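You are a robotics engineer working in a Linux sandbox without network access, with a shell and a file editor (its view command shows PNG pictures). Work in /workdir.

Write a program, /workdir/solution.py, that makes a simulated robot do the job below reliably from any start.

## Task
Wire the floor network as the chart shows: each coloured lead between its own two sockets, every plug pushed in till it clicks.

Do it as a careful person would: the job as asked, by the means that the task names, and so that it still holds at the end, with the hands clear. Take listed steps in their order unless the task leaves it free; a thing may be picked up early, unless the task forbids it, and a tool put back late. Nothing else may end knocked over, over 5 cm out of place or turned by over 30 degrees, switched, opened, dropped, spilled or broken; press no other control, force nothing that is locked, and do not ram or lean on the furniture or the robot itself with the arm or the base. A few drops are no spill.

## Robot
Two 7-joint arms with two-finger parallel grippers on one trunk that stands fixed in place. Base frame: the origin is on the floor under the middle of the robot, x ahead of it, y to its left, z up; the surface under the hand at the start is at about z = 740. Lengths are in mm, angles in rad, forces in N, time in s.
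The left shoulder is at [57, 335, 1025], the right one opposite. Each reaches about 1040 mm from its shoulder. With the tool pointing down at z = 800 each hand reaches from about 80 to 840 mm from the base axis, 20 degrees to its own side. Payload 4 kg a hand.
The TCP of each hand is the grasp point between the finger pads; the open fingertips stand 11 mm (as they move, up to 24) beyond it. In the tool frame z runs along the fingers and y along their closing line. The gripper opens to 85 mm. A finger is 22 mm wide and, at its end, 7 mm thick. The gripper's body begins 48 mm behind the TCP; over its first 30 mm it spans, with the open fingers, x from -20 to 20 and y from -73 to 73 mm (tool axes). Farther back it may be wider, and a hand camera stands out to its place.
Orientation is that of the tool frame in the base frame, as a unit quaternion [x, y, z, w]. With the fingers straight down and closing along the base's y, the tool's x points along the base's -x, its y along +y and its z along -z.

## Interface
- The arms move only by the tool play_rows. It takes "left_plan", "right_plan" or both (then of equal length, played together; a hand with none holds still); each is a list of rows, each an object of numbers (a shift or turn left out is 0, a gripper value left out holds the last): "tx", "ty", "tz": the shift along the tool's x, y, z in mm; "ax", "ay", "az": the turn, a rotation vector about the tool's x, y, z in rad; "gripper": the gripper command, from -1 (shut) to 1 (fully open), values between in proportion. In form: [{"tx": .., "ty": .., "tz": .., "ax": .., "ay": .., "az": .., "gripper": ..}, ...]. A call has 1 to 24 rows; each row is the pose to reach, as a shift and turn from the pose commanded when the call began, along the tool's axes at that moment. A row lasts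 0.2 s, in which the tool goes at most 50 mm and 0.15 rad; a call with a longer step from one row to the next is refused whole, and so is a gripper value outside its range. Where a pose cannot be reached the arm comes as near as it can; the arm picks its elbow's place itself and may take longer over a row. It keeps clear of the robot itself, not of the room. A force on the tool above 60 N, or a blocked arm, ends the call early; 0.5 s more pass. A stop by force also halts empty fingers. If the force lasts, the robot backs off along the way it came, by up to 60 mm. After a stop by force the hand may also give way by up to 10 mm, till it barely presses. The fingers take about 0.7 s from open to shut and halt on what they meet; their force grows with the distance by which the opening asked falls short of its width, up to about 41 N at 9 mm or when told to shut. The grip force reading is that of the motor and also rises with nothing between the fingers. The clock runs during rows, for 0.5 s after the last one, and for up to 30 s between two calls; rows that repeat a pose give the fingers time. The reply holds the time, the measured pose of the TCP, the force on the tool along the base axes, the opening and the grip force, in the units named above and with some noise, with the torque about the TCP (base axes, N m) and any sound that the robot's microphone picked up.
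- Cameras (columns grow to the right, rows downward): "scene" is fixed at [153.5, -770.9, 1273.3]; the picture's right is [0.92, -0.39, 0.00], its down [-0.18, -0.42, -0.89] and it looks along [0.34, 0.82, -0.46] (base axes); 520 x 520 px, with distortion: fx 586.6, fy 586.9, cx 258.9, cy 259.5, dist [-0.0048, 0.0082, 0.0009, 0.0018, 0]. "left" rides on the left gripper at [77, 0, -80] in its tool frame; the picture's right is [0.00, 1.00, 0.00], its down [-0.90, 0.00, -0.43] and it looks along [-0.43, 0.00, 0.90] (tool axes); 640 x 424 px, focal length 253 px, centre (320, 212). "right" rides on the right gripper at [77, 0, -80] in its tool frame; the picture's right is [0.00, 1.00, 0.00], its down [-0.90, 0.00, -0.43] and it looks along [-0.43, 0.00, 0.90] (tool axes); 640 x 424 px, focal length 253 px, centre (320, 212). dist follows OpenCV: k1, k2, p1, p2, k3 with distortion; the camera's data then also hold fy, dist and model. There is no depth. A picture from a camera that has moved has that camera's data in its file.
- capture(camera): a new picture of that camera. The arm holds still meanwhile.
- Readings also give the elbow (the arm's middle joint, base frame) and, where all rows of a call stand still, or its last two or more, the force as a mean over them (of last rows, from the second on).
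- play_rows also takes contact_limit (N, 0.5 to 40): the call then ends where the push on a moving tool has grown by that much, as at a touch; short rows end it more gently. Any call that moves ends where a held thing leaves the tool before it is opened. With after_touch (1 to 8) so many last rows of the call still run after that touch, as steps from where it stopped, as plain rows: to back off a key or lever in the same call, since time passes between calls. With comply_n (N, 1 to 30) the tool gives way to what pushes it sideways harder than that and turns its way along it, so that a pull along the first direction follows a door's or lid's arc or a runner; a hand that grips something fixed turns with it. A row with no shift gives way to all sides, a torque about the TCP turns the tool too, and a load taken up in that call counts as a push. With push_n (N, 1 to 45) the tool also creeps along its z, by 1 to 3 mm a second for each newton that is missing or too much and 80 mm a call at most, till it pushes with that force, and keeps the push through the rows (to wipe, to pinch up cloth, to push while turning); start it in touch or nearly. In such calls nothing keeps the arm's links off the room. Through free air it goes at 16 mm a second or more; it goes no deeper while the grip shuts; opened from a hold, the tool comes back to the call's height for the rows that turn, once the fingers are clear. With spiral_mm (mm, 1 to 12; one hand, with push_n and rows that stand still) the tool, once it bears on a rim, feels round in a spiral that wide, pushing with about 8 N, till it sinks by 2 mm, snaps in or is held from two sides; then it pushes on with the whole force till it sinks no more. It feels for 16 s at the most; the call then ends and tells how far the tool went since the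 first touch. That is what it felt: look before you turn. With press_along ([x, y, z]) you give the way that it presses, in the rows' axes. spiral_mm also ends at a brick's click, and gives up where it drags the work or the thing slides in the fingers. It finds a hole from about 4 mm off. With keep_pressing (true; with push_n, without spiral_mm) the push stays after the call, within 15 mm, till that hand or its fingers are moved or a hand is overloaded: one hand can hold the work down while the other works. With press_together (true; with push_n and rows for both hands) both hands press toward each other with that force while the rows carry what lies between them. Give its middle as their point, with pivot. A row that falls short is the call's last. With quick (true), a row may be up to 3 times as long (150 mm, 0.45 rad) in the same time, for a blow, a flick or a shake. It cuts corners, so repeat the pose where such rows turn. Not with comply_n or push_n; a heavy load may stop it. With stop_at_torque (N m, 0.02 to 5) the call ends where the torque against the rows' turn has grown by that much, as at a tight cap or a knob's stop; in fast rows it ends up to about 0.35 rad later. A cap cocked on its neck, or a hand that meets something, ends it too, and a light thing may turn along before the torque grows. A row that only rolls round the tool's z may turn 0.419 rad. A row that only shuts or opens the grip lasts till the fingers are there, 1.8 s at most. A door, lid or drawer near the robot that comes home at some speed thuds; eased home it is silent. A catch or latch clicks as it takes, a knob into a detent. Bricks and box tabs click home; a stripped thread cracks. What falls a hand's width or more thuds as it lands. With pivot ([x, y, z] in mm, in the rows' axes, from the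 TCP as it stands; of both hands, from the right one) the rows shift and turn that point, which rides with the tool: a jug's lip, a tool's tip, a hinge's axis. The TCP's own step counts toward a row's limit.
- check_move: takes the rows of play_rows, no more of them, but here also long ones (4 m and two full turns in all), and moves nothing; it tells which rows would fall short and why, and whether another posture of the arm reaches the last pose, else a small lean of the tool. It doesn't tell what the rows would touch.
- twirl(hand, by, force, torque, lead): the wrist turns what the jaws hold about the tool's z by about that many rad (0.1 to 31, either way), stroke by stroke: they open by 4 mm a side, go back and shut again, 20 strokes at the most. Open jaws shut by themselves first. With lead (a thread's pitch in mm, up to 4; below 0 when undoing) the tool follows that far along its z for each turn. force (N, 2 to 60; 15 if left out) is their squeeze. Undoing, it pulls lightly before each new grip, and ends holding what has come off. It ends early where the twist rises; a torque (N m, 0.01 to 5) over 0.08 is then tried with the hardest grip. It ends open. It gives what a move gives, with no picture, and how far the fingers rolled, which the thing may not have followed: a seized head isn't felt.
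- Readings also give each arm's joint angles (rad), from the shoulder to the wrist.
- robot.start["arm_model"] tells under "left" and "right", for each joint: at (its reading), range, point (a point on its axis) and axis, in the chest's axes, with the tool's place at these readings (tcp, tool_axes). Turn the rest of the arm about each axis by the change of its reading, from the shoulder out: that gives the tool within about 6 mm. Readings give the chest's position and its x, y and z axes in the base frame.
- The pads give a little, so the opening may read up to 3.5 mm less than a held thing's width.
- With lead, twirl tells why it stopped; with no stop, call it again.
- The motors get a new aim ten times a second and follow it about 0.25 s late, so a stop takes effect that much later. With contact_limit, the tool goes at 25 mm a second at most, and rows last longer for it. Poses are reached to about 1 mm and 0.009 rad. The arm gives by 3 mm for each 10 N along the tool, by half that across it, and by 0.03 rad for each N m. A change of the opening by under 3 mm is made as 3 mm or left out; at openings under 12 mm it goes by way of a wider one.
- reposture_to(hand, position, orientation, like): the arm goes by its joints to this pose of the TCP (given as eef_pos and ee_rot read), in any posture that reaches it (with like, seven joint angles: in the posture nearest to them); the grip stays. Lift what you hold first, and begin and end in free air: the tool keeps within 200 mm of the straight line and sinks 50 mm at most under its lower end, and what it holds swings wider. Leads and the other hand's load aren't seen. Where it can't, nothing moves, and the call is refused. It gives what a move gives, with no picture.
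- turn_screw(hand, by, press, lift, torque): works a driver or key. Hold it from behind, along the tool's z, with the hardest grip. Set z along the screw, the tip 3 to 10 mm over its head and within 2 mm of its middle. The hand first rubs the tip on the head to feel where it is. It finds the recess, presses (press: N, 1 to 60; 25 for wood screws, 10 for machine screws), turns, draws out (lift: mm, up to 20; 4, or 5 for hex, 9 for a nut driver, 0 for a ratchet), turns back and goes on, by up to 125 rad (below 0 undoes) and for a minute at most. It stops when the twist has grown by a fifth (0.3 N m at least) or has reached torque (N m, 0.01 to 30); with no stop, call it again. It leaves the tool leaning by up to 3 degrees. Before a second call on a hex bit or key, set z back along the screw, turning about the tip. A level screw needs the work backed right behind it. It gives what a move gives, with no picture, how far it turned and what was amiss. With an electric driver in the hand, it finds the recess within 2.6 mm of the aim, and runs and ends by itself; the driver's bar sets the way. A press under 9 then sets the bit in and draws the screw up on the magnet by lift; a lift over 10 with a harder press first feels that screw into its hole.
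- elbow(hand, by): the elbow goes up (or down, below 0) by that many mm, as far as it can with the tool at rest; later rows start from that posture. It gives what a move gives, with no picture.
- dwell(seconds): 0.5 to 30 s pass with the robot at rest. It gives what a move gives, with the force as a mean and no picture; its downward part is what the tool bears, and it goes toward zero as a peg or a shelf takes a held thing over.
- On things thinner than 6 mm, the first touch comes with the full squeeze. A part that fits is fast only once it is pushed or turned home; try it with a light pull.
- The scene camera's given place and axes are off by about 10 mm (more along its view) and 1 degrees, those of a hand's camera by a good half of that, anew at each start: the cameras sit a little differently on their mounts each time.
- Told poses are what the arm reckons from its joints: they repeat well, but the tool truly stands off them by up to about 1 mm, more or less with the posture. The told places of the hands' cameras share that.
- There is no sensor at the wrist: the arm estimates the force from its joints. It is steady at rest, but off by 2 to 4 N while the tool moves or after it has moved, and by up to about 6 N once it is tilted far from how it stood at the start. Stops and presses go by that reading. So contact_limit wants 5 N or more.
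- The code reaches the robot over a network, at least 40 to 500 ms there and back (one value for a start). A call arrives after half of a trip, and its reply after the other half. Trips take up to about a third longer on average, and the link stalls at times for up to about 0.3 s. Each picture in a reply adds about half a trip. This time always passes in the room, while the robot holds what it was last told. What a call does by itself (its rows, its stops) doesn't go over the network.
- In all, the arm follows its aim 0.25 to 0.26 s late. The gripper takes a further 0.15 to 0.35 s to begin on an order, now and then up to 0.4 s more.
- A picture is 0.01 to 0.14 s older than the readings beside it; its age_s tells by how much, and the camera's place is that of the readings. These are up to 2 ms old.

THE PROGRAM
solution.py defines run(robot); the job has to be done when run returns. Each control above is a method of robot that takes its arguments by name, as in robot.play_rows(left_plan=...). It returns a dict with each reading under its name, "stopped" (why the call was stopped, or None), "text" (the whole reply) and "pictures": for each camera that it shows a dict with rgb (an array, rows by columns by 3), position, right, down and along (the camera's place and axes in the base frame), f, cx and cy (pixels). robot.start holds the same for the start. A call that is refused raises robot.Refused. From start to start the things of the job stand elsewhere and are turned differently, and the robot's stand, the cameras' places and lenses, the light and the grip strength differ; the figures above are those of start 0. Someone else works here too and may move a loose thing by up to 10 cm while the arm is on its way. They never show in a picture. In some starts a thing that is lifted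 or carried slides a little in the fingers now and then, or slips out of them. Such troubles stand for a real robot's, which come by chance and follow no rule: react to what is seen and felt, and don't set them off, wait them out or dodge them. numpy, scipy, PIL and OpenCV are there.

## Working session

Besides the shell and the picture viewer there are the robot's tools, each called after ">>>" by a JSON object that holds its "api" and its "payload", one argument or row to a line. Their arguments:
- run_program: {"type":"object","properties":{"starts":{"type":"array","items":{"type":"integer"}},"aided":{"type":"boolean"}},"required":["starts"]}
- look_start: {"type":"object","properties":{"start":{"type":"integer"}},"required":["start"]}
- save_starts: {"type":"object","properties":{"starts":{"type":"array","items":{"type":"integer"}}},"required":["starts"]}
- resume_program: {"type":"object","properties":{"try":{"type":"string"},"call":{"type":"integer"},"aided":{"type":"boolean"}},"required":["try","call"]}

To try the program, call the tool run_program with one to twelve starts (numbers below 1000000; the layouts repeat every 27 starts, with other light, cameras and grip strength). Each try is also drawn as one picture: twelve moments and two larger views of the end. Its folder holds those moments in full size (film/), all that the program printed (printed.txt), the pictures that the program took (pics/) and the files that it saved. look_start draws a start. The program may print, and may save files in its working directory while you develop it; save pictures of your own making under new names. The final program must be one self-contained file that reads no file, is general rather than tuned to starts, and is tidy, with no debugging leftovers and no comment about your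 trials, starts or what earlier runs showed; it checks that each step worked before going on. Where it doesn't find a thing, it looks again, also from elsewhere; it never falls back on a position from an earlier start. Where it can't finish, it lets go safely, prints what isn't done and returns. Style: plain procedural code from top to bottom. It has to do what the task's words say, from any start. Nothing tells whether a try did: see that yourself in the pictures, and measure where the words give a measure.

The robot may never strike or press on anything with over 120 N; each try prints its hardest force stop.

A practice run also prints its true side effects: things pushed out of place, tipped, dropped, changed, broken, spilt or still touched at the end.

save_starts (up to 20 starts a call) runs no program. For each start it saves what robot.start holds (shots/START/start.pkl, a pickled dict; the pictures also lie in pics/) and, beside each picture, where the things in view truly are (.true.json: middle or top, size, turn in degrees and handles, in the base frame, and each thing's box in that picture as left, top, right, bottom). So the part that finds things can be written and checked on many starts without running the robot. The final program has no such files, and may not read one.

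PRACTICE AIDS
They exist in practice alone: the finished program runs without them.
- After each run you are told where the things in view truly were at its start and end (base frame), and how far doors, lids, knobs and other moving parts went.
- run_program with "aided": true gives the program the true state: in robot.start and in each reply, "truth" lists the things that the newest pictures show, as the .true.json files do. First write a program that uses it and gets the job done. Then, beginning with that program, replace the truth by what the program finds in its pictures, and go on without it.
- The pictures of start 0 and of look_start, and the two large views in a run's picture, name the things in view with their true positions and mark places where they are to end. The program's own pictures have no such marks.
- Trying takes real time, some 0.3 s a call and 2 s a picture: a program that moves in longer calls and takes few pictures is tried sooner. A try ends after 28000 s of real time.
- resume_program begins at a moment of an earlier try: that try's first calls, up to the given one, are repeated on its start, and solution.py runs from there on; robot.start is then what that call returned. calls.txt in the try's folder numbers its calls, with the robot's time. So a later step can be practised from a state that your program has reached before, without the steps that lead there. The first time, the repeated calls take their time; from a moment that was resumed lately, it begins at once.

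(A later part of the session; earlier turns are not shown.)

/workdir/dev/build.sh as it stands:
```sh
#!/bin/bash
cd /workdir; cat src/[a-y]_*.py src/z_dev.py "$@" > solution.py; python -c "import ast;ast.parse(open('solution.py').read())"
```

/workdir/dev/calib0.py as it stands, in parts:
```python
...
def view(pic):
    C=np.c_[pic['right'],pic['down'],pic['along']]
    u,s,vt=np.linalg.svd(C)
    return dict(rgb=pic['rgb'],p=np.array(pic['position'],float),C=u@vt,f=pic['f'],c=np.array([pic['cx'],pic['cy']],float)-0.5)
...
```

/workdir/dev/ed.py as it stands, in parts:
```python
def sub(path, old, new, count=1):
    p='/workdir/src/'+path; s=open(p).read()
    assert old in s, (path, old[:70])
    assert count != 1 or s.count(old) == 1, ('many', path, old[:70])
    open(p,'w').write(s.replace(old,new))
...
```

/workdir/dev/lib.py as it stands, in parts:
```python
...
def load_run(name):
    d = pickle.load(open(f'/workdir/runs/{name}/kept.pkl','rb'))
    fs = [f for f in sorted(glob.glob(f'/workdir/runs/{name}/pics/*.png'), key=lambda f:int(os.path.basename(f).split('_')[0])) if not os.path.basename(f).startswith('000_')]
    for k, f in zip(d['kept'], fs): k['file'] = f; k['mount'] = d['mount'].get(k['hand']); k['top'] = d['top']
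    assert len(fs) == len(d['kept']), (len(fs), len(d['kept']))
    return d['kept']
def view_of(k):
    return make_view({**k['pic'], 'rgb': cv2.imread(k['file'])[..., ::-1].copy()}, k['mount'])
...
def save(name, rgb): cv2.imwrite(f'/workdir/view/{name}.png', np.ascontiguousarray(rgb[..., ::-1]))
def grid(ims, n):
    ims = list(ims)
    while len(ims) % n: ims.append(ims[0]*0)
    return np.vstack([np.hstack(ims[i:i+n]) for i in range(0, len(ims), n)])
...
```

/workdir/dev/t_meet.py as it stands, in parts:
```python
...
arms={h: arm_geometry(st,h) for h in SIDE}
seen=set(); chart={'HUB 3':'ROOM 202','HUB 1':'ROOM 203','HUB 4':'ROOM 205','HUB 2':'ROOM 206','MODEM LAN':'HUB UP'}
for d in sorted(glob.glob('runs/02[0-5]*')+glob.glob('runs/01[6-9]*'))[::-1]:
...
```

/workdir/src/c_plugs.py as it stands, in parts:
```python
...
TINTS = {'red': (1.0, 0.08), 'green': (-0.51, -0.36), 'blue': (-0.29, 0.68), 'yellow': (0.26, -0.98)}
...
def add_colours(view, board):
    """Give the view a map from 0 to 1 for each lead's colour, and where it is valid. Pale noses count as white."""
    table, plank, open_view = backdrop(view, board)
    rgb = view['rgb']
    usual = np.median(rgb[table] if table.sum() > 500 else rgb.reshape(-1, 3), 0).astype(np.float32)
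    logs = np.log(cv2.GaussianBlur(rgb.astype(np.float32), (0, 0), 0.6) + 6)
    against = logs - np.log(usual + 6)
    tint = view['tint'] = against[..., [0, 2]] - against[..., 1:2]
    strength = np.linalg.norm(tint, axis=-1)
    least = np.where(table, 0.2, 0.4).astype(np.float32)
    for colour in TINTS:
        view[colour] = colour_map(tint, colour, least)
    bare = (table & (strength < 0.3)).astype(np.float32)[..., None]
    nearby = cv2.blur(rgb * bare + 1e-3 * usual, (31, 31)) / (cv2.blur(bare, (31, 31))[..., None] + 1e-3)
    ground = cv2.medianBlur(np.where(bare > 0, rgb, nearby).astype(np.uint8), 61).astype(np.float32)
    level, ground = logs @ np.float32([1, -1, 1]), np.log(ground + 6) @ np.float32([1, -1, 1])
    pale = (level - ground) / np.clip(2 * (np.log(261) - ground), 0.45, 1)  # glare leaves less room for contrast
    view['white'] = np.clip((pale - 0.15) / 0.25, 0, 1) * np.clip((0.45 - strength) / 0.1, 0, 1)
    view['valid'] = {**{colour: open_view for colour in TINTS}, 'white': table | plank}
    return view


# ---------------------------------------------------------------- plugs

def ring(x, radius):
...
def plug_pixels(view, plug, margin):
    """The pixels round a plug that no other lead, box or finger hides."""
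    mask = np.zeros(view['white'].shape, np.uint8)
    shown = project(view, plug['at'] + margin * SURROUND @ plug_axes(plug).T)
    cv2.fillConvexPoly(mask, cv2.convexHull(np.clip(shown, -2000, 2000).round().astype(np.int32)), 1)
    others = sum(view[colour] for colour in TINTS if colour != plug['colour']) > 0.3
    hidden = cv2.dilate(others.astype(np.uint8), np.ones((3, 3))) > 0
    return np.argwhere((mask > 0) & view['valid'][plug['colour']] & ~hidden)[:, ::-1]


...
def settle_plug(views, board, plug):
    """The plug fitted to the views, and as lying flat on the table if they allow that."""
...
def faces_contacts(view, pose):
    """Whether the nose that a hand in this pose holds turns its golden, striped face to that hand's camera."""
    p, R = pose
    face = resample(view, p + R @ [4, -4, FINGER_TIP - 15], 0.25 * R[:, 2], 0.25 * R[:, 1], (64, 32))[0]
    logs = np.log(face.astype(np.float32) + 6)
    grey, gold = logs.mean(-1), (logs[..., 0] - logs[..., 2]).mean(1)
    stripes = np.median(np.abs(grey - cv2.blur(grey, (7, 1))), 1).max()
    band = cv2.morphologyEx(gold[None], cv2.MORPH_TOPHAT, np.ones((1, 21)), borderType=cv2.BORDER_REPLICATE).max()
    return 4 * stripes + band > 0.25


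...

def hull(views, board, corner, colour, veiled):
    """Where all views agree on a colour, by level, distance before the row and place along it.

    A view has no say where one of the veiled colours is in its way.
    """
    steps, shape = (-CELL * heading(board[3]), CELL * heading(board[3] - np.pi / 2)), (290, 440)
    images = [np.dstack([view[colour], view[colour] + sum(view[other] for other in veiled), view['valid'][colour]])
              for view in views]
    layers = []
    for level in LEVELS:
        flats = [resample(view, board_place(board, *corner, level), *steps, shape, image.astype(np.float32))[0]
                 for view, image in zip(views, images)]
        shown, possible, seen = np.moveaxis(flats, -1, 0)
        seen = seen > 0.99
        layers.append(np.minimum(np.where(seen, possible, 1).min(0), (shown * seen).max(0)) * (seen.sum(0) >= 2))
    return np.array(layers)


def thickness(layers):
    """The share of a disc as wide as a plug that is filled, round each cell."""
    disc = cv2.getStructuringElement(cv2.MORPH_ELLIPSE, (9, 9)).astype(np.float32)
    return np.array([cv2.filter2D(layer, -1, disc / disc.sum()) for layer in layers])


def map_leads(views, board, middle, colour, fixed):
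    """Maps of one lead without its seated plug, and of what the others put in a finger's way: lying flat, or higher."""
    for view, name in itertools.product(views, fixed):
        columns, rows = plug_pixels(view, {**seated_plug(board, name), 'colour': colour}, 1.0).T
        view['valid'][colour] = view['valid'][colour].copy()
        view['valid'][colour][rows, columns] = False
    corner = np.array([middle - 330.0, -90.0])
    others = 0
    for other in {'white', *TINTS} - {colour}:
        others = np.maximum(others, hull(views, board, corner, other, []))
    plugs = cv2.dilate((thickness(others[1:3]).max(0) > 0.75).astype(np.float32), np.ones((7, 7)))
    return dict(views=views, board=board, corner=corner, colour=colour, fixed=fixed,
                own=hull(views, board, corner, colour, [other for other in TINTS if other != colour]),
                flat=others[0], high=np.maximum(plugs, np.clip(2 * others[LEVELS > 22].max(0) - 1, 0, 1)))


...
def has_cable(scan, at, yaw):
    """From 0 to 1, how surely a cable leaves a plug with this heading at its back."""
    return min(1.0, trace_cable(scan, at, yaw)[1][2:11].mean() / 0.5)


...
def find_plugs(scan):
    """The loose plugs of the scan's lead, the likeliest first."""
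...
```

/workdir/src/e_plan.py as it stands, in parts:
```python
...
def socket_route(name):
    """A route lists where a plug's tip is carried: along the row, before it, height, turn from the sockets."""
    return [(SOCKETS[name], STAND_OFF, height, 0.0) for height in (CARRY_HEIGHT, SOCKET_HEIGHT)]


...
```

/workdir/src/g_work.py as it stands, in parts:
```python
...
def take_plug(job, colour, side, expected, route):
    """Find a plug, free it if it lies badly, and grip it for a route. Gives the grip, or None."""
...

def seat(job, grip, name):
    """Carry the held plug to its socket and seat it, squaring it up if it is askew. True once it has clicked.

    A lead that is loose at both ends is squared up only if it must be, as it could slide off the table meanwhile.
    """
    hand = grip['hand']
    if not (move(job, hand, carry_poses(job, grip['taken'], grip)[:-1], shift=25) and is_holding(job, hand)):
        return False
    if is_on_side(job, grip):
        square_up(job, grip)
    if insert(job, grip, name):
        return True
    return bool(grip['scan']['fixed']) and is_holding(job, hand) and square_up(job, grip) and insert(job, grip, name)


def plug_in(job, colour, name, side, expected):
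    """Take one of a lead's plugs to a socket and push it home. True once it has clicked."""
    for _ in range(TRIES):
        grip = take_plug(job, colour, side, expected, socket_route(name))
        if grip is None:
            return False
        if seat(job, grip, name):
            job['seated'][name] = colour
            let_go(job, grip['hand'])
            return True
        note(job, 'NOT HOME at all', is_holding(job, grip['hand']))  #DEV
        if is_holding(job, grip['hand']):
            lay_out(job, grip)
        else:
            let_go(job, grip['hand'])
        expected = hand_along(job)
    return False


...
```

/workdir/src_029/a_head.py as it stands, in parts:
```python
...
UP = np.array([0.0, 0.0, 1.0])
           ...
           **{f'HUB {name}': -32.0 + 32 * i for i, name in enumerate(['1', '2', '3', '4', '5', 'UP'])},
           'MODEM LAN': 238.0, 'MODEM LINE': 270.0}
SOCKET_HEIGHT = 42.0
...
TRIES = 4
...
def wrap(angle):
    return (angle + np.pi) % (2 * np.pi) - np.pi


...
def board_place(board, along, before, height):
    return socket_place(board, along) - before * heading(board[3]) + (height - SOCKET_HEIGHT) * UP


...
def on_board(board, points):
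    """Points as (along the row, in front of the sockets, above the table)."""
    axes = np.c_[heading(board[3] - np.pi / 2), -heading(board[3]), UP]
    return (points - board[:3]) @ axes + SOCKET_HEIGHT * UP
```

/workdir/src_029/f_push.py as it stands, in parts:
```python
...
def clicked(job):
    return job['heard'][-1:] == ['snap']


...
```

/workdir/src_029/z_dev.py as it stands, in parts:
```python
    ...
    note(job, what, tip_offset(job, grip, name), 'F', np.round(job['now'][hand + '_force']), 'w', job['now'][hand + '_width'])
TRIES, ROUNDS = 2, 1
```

View /workdir/view/a.png

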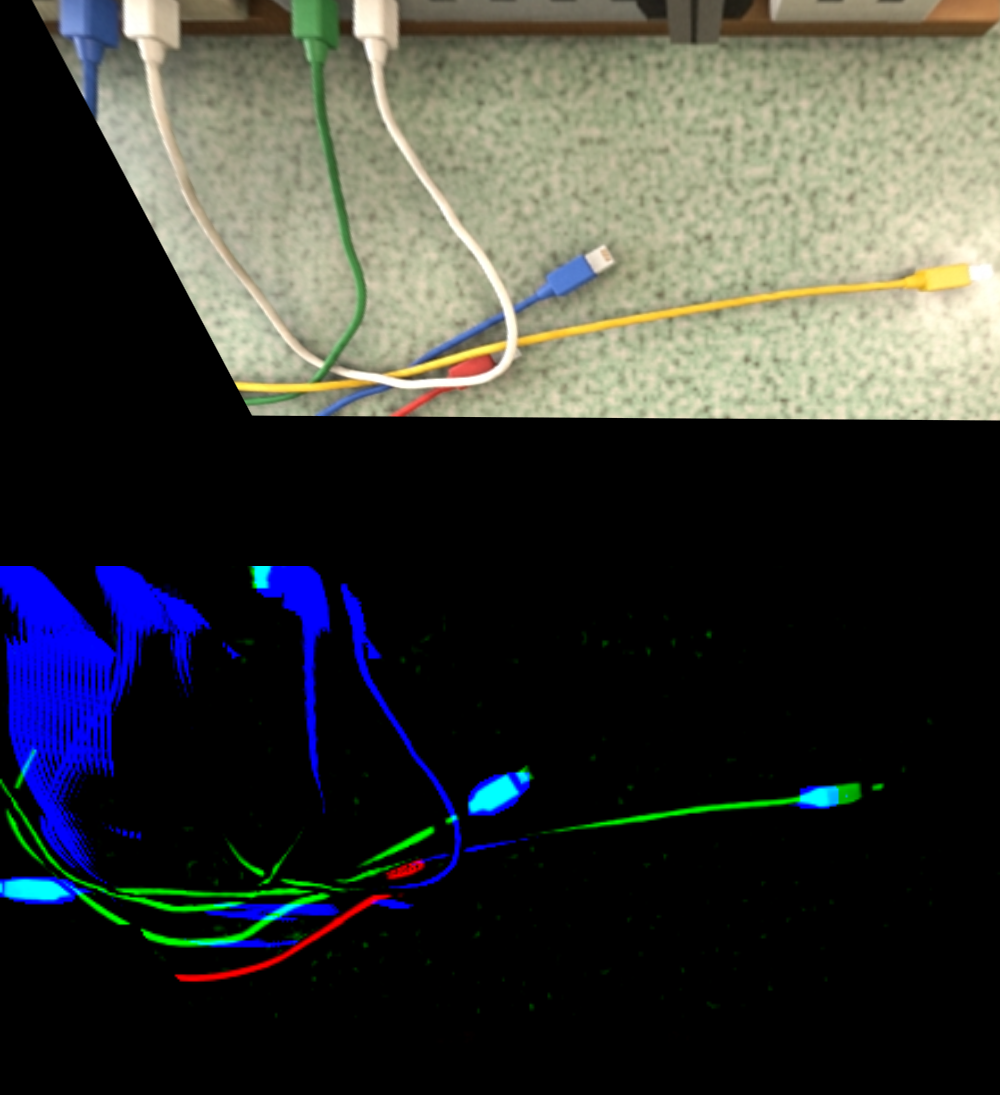

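View /workdir/view/b.png

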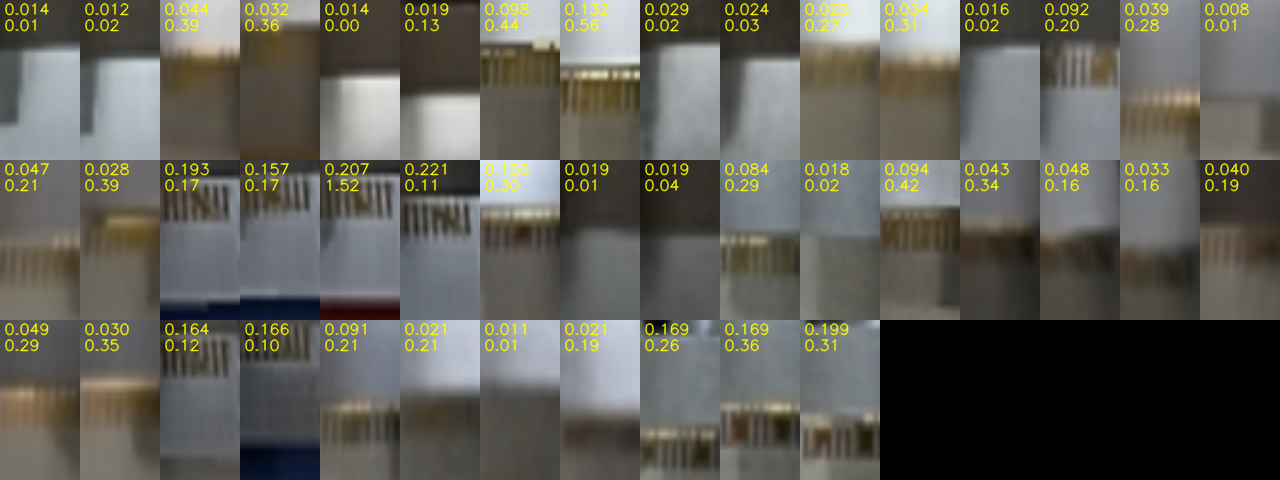

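```bash
cd /workdir && sed -i "s/0.25 \* R\[:, 1\], (64, 32))/0.25 * R[:, 1], (50, 32))/" src/c_plugs.py; cat dev/cropt.py; python dev/cropt.py a 030_start159:485-590 030_start159:885-990; ls dev
```

```text
exec(open('/workdir/dev/lib.py').read())
# usage: cropt.py name RUN:t0-t1 ... -> enlarged middles of the nose/standoff/held pictures in these spans
ims=[]
for arg in sys.argv[2:]:
    run_, span = arg.split(':'); t0,t1=map(float,span.split('-'))
    for k in load_run(run_):
        if t0<=k['reading']['time_s']<=t1 and k['tag'][0] in ('nose','standoff','held'):
            ims.append(label(cv2.resize(cv2.imread(k['file'])[180:300,260:380, ::-1],None,fx=2.6,fy=2.6,interpolation=cv2.INTER_CUBIC), f"{run_[9:]} {k['reading']['time_s']:.0f} {k['hand']} {k['tag'][0]} w{k['reading'][k['hand']+'_width']}"))
save(sys.argv[1], grid(ims, 6))
_case.py
aided1.py
aided2.py
base.py
build.sh
calib0.py
common.py
crop.py
cropt.py
e1.py
e2.py
e3.py
e4.py
e5.py
e6.py
e7.py
ed.py
kin.py
lg.sh
lib.py
meas.py
meas2.py
mkres.py
mkres2.py
odd.sh
show.py
showt.py
t_board.py
t_cal.py
t_chart.py
t_cls.py
t_col.py
t_crop.py
t_ext.py
t_find.py
t_fine.py
t_glare.py
t_gold.py
t_hand.py
t_hand2.py
t_hand3.py
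t_hand4.py
t_ins.py
t_kin.py
t_m.py
t_maps.py
t_meet.py
t_ovl.py
t_plan.py
t_plank.py
t_reach.py
t_roll.py
t_scan.py
tab.py
vis.py
x1.py
x2.py
x3.py
x_chart.py
x_roll.py
x_stress.py
x_turn.py
zoom.py
```

View /workdir/view/a.png

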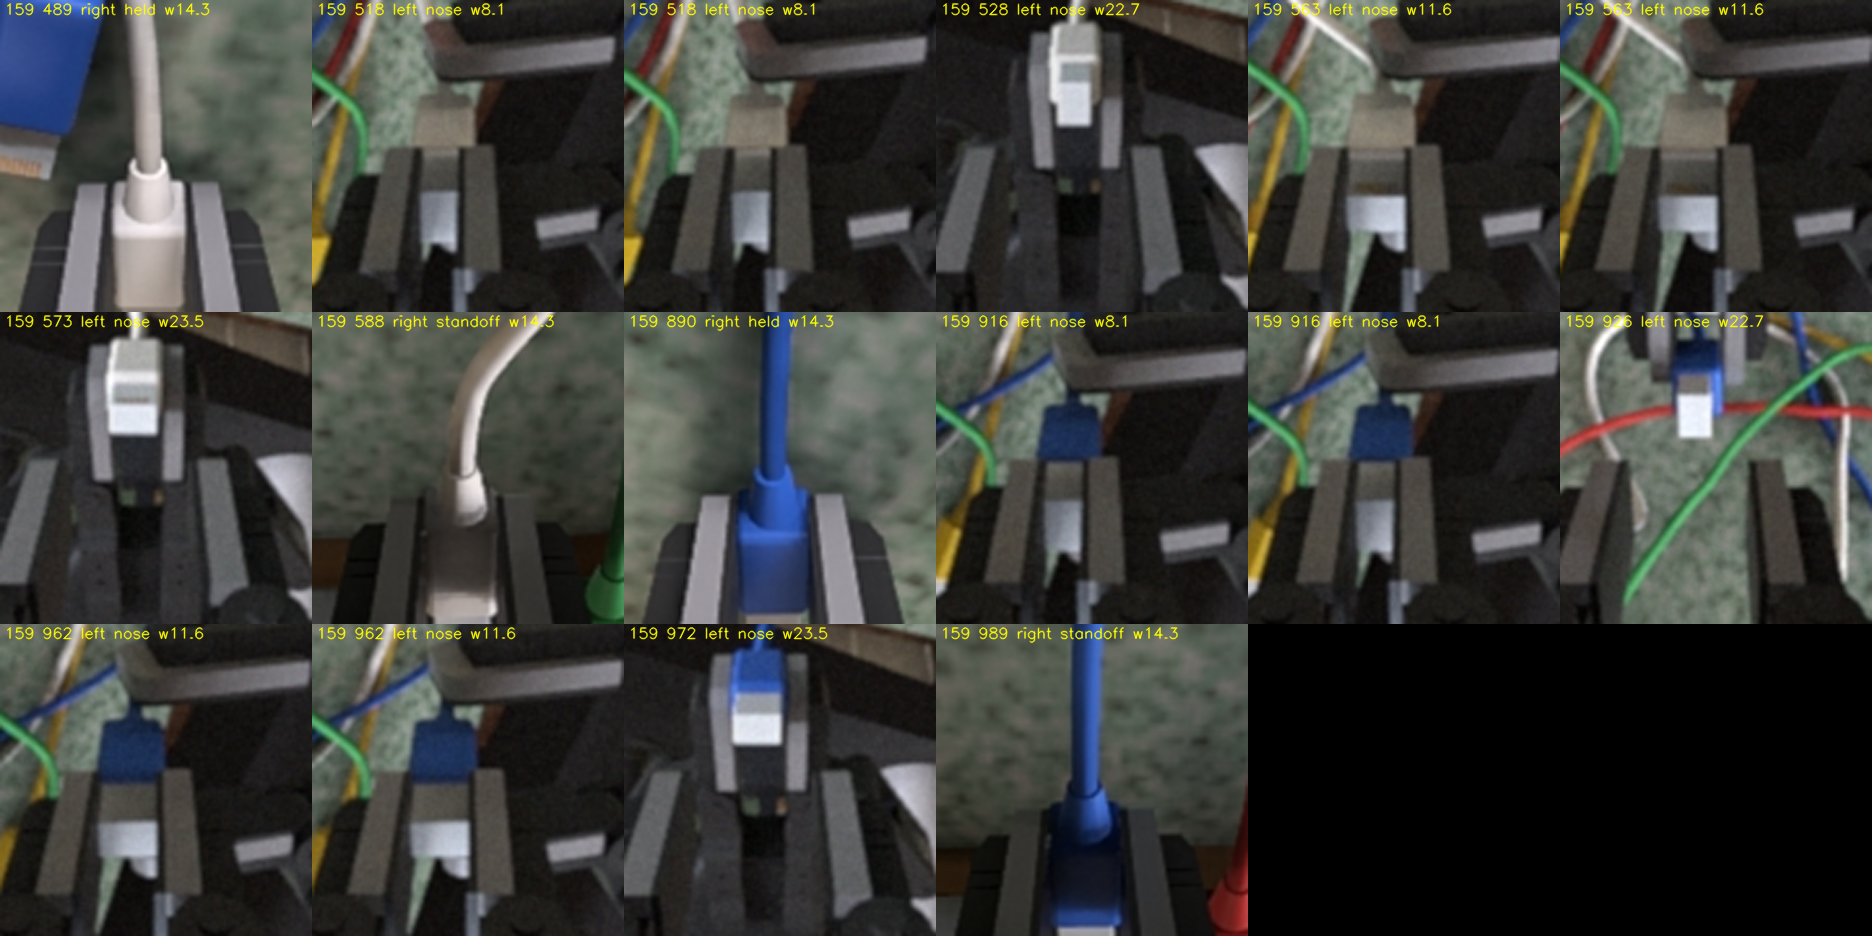

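```bash
cd /workdir && sed -i "s/return 4 \* stripes + band > 0.25/return 4 * stripes + band > 0.21/" src/c_plugs.py; nproc; cat > dev/t_veil.py <<'EOF'
import os; os.environ['OMP_NUM_THREADS']='1'; os.environ['OPENBLAS_NUM_THREADS']='1'
exec(open('/workdir/dev/lib.py').read())
cv2.setNumThreads(1)
from multiprocessing import Pool
CH={'red':['ROOM 202','HUB 3'],'green':['ROOM 203','HUB 1'],'blue':['ROOM 205','HUB 4'],'white':['ROOM 206','HUB 2'],'yellow':['HUB UP','MODEM LAN']}
_hull=hull
def job_(a):
    global hull
    run_,ks=a; board=ks[0]['board'][ks[0]['hand']]; colour=ks[0]['tag'][1]; out=[]
    views=[add_colours(view_of(k),board) for k in ks]
    for extra in ([],['white']):
        hull=lambda v,b,c,col,veiled: _hull(v,b,c,col,veiled+extra if veiled else veiled)
        scan=map_leads(views,board,ks[0]['tag'][2],colour,[n for n in CH[colour] if n in ks[0]['seated']])
        out.append([(*on_board(board,p['at']).round().astype(int).tolist(),round(np.degrees(wrap(p['yaw']-board[3]))),round(float(p['score']),2)) for p in find_plugs(scan)])
    return run_,round(ks[-1]['reading']['time_s']),colour,out
jobs=[]
for pat in sys.argv[1:]:
  for d in sorted(glob.glob('runs/'+pat)):
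    ks=[k for k in load_run(os.path.basename(d)) if k['tag'][0]=='scan' and k['tag'][1]!='white']
    jobs+=[(os.path.basename(d),ks[i:i+4]) for i in range(0,len(ks),4)][:14]
same=0
with Pool(int(os.popen('nproc').read())) as P:
    for r,t,c,(a,b) in P.imap(job_,jobs):
        if len(a)==len(b) and all(np.abs(np.subtract(x,y))[:4].max()<5 and abs(x[4]-y[4])<0.08 for x,y in zip(sorted(a),sorted(b))): same+=1
        else: print(r,t,c,a,'->',b,flush=True)
print('same',same,'of',len(jobs))
EOF
time python dev/t_veil.py '030*' '024*'
```

```text
2
030_start139 693 blue [(91, 145, 7, -59, 0.7)] -> [(91, 145, 7, -59, 0.89)]
030_start148 606 blue [(-1, 246, 14, 140, 0.83)] -> [(-6, 247, 7, 136, 0.82)]
Still running in the background as job /tmp/bash_jobs.1000/7e3254c7686e (pid 17767).
```

```bash
cat /tmp/bash_jobs.1000/7e3254c7686e/stdout
```

```text
2
030_start139 693 blue [(91, 145, 7, -59, 0.7)] -> [(91, 145, 7, -59, 0.89)]
030_start148 606 blue [(-1, 246, 14, 140, 0.83)] -> [(-6, 247, 7, 136, 0.82)]
024_start120 224 green [(-198, 246, 7, 105, 0.85)] -> [(-200, 246, 14, 105, 0.88)]
same 196 of 199
```

```bash
cd /workdir && cat > /tmp/t.py <<'EOF'
exec(open('/workdir/dev/lib.py').read())
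ks=[k for k in load_run('030_start139') if 578<=k['reading']['time_s']<=592 and k['tag'][0]=='scan']
board=ks[0]['board'][ks[0]['hand']]
views=[add_colours(view_of(k),board) for k in ks]
_hull=hull; ims=[]
for extra in ([],['white']):
    hull=lambda v,b,c,col,veiled: _hull(v,b,c,col,veiled+extra if veiled else veiled)
    scan=map_leads(views,board,ks[0]['tag'][2],'red',['ROOM 202'])
    th=thickness(scan['own'])[:,170:215,180:230]; print(th.max((1,2))[:8])
    ims+= [cv2.resize(np.dstack([scan['own'][l][165:225,170:230]]*3)*255,None,fx=3,fy=3).astype(np.uint8) for l in range(6)]
    for h in (7,19):
      for d in (-90,-75,-60,-45):
        at=board_place(board,37,198,h); yaw=board[3]+np.radians(d)
        p=settle_plug(views,board,dict(colour='red',at=at,yaw=yaw,tilt=0.,roll=0.))
        print(h,d,round(has_cable(scan,at,yaw),2),on_board(board,p['at']),round(np.degrees(p['yaw']-board[3])),round(p['fit'],2),round(has_cable(scan,p['at'],p['yaw']),2))
save('a',grid(ims,6))
EOF
python /tmp/t.py
```

```text
[0.56 0.55 0.59 0.65 0.78 0.75 0.66 0.57]
7 -90 0.0 [ 34.15 195.28  17.33] -84 0.3 0.0
7 -75 0.0 [ 34.46 198.63   6.49] -52 0.27 1.0
7 -60 1.0 [ 34.44 198.66   6.49] -52 0.27 1.0
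7 -45 1.0 [ 34.47 198.63   6.49] -52 0.27 1.0
19 -90 0.0 [ 34.2  195.27  17.94] -84 0.3 0.0
19 -75 0.0 [ 35.84 196.15  13.56] -64 0.08 1.0
19 -60 1.0 [ 34.47 198.63   6.49] -52 0.27 1.0
19 -45 1.0 [ 34.44 198.66   6.49] -52 0.27 1.0
[0.82 0.83 0.87 0.82 0.8  0.84 0.85 0.73]
7 -90 0.0 [ 34.15 195.28  17.33] -84 0.3 0.0
7 -75 1.0 [ 34.46 198.63   6.49] -52 0.27 1.0
7 -60 1.0 [ 34.44 198.66   6.49] -52 0.27 1.0
7 -45 1.0 [ 34.47 198.63   6.49] -52 0.27 1.0
19 -90 0.0 [ 34.2  195.27  17.94] -84 0.3 0.0
19 -75 1.0 [ 35.84 196.15  13.56] -64 0.08 1.0
19 -60 1.0 [ 34.47 198.63   6.49] -52 0.27 1.0
19 -45 1.0 [ 34.44 198.66   6.49] -52 0.27 1.0
```

View /workdir/view/a.png

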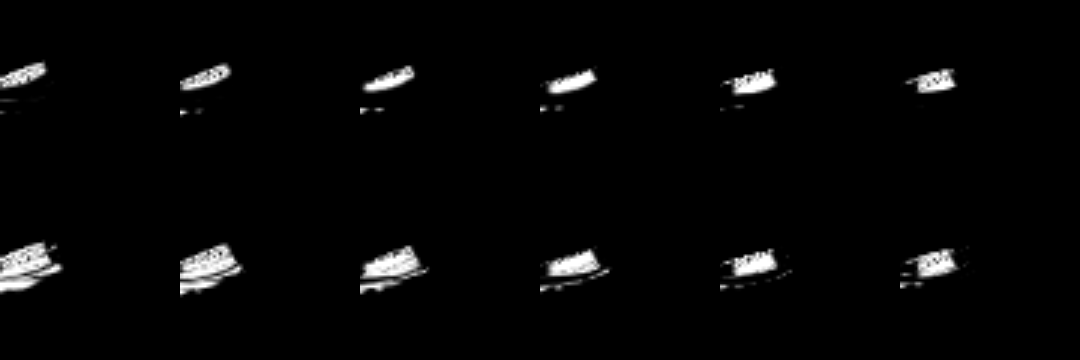

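```bash
cd /workdir && cp src/c_plugs.py /tmp/c_plugs_old.py && cat > /tmp/e.py <<'EOF'
exec(open('/workdir/dev/ed.py').read())
sub('c_plugs.py', """    view['valid'] = {**{colour: open_view for colour in TINTS}, 'white': table | plank}
""", """    view['valid'] = {**{colour: open_view for colour in TINTS}, 'white': table | plank}
    labels, boxes = cv2.connectedComponentsWithStats(((view['white'] > 0.7) & (table | plank)).astype(np.uint8))[1:3]
    leads = {colour: view[colour] for colour in TINTS}
    leads['white'] = (boxes[:, 2:4].max(1) > 60)[labels] & (labels > 0)  # too long to be a nose
    view['hidden'] = {colour: sum(leads[other] for other in leads if other != colour) for colour in leads}
""")
sub('c_plugs.py', '''    """Give the view a map from 0 to 1 for each lead's colour, and where it is valid. Pale noses count as white."""
''', '''    """Give the view a map from 0 to 1 for each lead's colour, where it is valid, and where other leads hide it.

    Pale noses count as white.
    """
''')
sub('c_plugs.py', """    others = sum(view[colour] for colour in TINTS if colour != plug['colour']) > 0.3
    hidden = cv2.dilate(others.astype(np.uint8), np.ones((3, 3))) > 0
""", """    hidden = cv2.dilate((view['hidden'][plug['colour']] > 0.3).astype(np.uint8), np.ones((3, 3))) > 0
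""")
sub('c_plugs.py', '''def hull(views, board, corner, colour, veiled):
    """Where all views agree on a colour, by level, distance before the row and place along it.

    A view has no say where one of the veiled colours is in its way.
''', '''def hull(views, board, corner, colour, lenient):
    """Where all views agree on a colour, by level, distance before the row and place along it.

    If lenient, a view has no say where another lead is in its way.
''')
sub('c_plugs.py', "view[colour] + sum(view[other] for other in veiled)", "view[colour] + lenient * view['hidden'][colour]")
sub('c_plugs.py', "hull(views, board, corner, other, [])", "hull(views, board, corner, other, False)")
sub('c_plugs.py', """                own=hull(views, board, corner, colour, [other for other in TINTS if other != colour]),
                flat=others[0], high""", """                own=hull(views, board, corner, colour, True),
                flat=others[0], high""")
sub('g_work.py', '''def seat(job, grip, name):
    """Carry the held plug to its socket and seat it, squaring it up if it is askew. True once it has clicked.

    A lead that is loose at both ends is squared up only if it must be, as it could slide off the table meanwhile.
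    """
''', '''def seat(job, grip, name, insist):
    """Carry the held plug to its socket and seat it. True once it has clicked.

    It is squared up first if it lies on its side and, with insist, also if it would not go in.
    """
''')
sub('g_work.py', "    return bool(grip['scan']['fixed']) and is_holding", "    return insist and is_holding")
sub('g_work.py', """    for _ in range(TRIES):
        grip = take_plug(job, colour, side, expected, socket_route(name))
        if grip is None:
            return False
        if seat(job, grip, name):
""", """    for attempt in range(TRIES):
        grip = take_plug(job, colour, side, expected, socket_route(name))
        if grip is None:
            return False
        anchored = colour in job['seated'].values()  # if not, the lead might slide off the table while squared up
        if seat(job, grip, name, anchored or attempt > 0):
""")
EOF
python /tmp/e.py; cat > dev/t_veil.py <<'EOF'
import os; os.environ['OMP_NUM_THREADS']='1'; os.environ['OPENBLAS_NUM_THREADS']='1'
exec(open('/workdir/dev/lib.py').read())
OLD=dict(globals()); exec(open('/tmp/c_plugs_old.py').read(),OLD); NEW=globals()
cv2.setNumThreads(1)
from multiprocessing import Pool
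CH={'red':['ROOM 202','HUB 3'],'green':['ROOM 203','HUB 1'],'blue':['ROOM 205','HUB 4'],'white':['ROOM 206','HUB 2'],'yellow':['HUB UP','MODEM LAN']}
def job_(a):
    run_,ks=a; board=ks[0]['board'][ks[0]['hand']]; tag=ks[0]['tag']; colour=tag[1]; out=[]
    views=[add_colours(view_of(k),board) for k in ks]
    for G in (OLD,NEW):
        if tag[0]=='scan': ps=G['find_plugs'](G['map_leads'](views,board,tag[2],colour,[n for n in CH[colour] if n in ks[0]['seated']]))
        else: ps=[G['settle_plug'](views,board,tag[3])]; ps[0]['score']=ps[0]['fit']
        out.append([(*on_board(board,p['at']).round(1).tolist(),round(np.degrees(wrap(p['yaw']-board[3]))),round(float(p['score']),2)) for p in ps])
    return run_,round(ks[-1]['reading']['time_s']),tag[0]+' '+colour,out
jobs=[]
for pat in sys.argv[2:]:
  for d in sorted(glob.glob('runs/'+pat)):
    K=load_run(os.path.basename(d))
    if sys.argv[1]=='scan':
        ks=[k for k in K if k['tag'][0]=='scan' and k['tag'][1]!='white']
        jobs+=[(os.path.basename(d),ks[i:i+4]) for i in range(0,len(ks),4)][:14]
    else:
        for key,g in itertools.groupby(K,lambda k:k['tag'][:2]):
            if key[0]=='close' and key[1]!='white': jobs.append((os.path.basename(d),list(g)))
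same=0
with Pool(2) as P:
    for r,t,c,(a,b) in P.imap(job_,jobs):
        if len(a)==len(b) and all((np.abs(np.subtract(x,y))<np.array([1,1,1,3,0.04])*(1+(sys.argv[1]=='scan'))).all() for x,y in zip(sorted(a),sorted(b))): same+=1
        else: print(r,t,c,a,'->',b,flush=True)
print('same',same,'of',len(jobs))
EOF
timeout 570 python dev/t_veil.py scan '030*'
```

```text
030_start139 591 scan red [] -> [(35.0, 200.7, 6.5, -60, 0.85)]
030_start139 631 scan red [] -> [(33.9, 200.7, 6.5, -60, 0.88)]
030_start139 693 scan blue [(91.3, 145.2, 6.5, -59, 0.7)] -> [(91.3, 145.2, 6.5, -59, 0.89)]
030_start148 606 scan blue [(-0.7, 246.4, 13.6, 140, 0.83)] -> [(-6.2, 246.6, 6.5, 136, 0.87)]
030_start159 655 scan red [(96.3, 187.8, 6.5, -76, 0.55)] -> [(96.3, 187.8, 6.5, -76, 0.61), (2.9, 208.6, 6.5, -92, 0.53), (-35.2, 208.0, 6.5, 90, 0.52)]
same 65 of 70
```

```bash
cd /workdir && timeout 570 python dev/t_veil.py close '030*' '024*' '023*'
```

```text
030_start139 707 close blue [(92.8, 144.7, 6.5, -59, 0.74)] -> [(92.2, 145.0, 6.5, -59, 0.94)]
same 180 of 181
```

```bash
cd /workdir && sed -i "s/^TRIES, ROUNDS = 2, 1/TRIES, ROUNDS = 3, 2/" src/z_dev.py && dev/build.sh && sed -i 's/\\|TURN\\|/\\|TURN meeting\\|/' dev/odd.sh && cat dev/odd.sh
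```

```text
#!/bin/bash
# unusual events of a run
for d in /workdir/runs/$1_start*; do echo "## $(basename $d): $(cat $d/printed.txt | tail -1)"; grep -h "SLIDE\|OUTCOME\|BAD GRASP\|NOT HOME\|DRAW FAILED\|PRESSED AGAIN\|STOPPED\|NONE\|enter [48]\|pop\|thud\|refused\|ROLL\|TURN meeting\|LAY OUT" $d/log.txt | cut -c1-${2:-90} | tr '\n' '|'; echo; done
```

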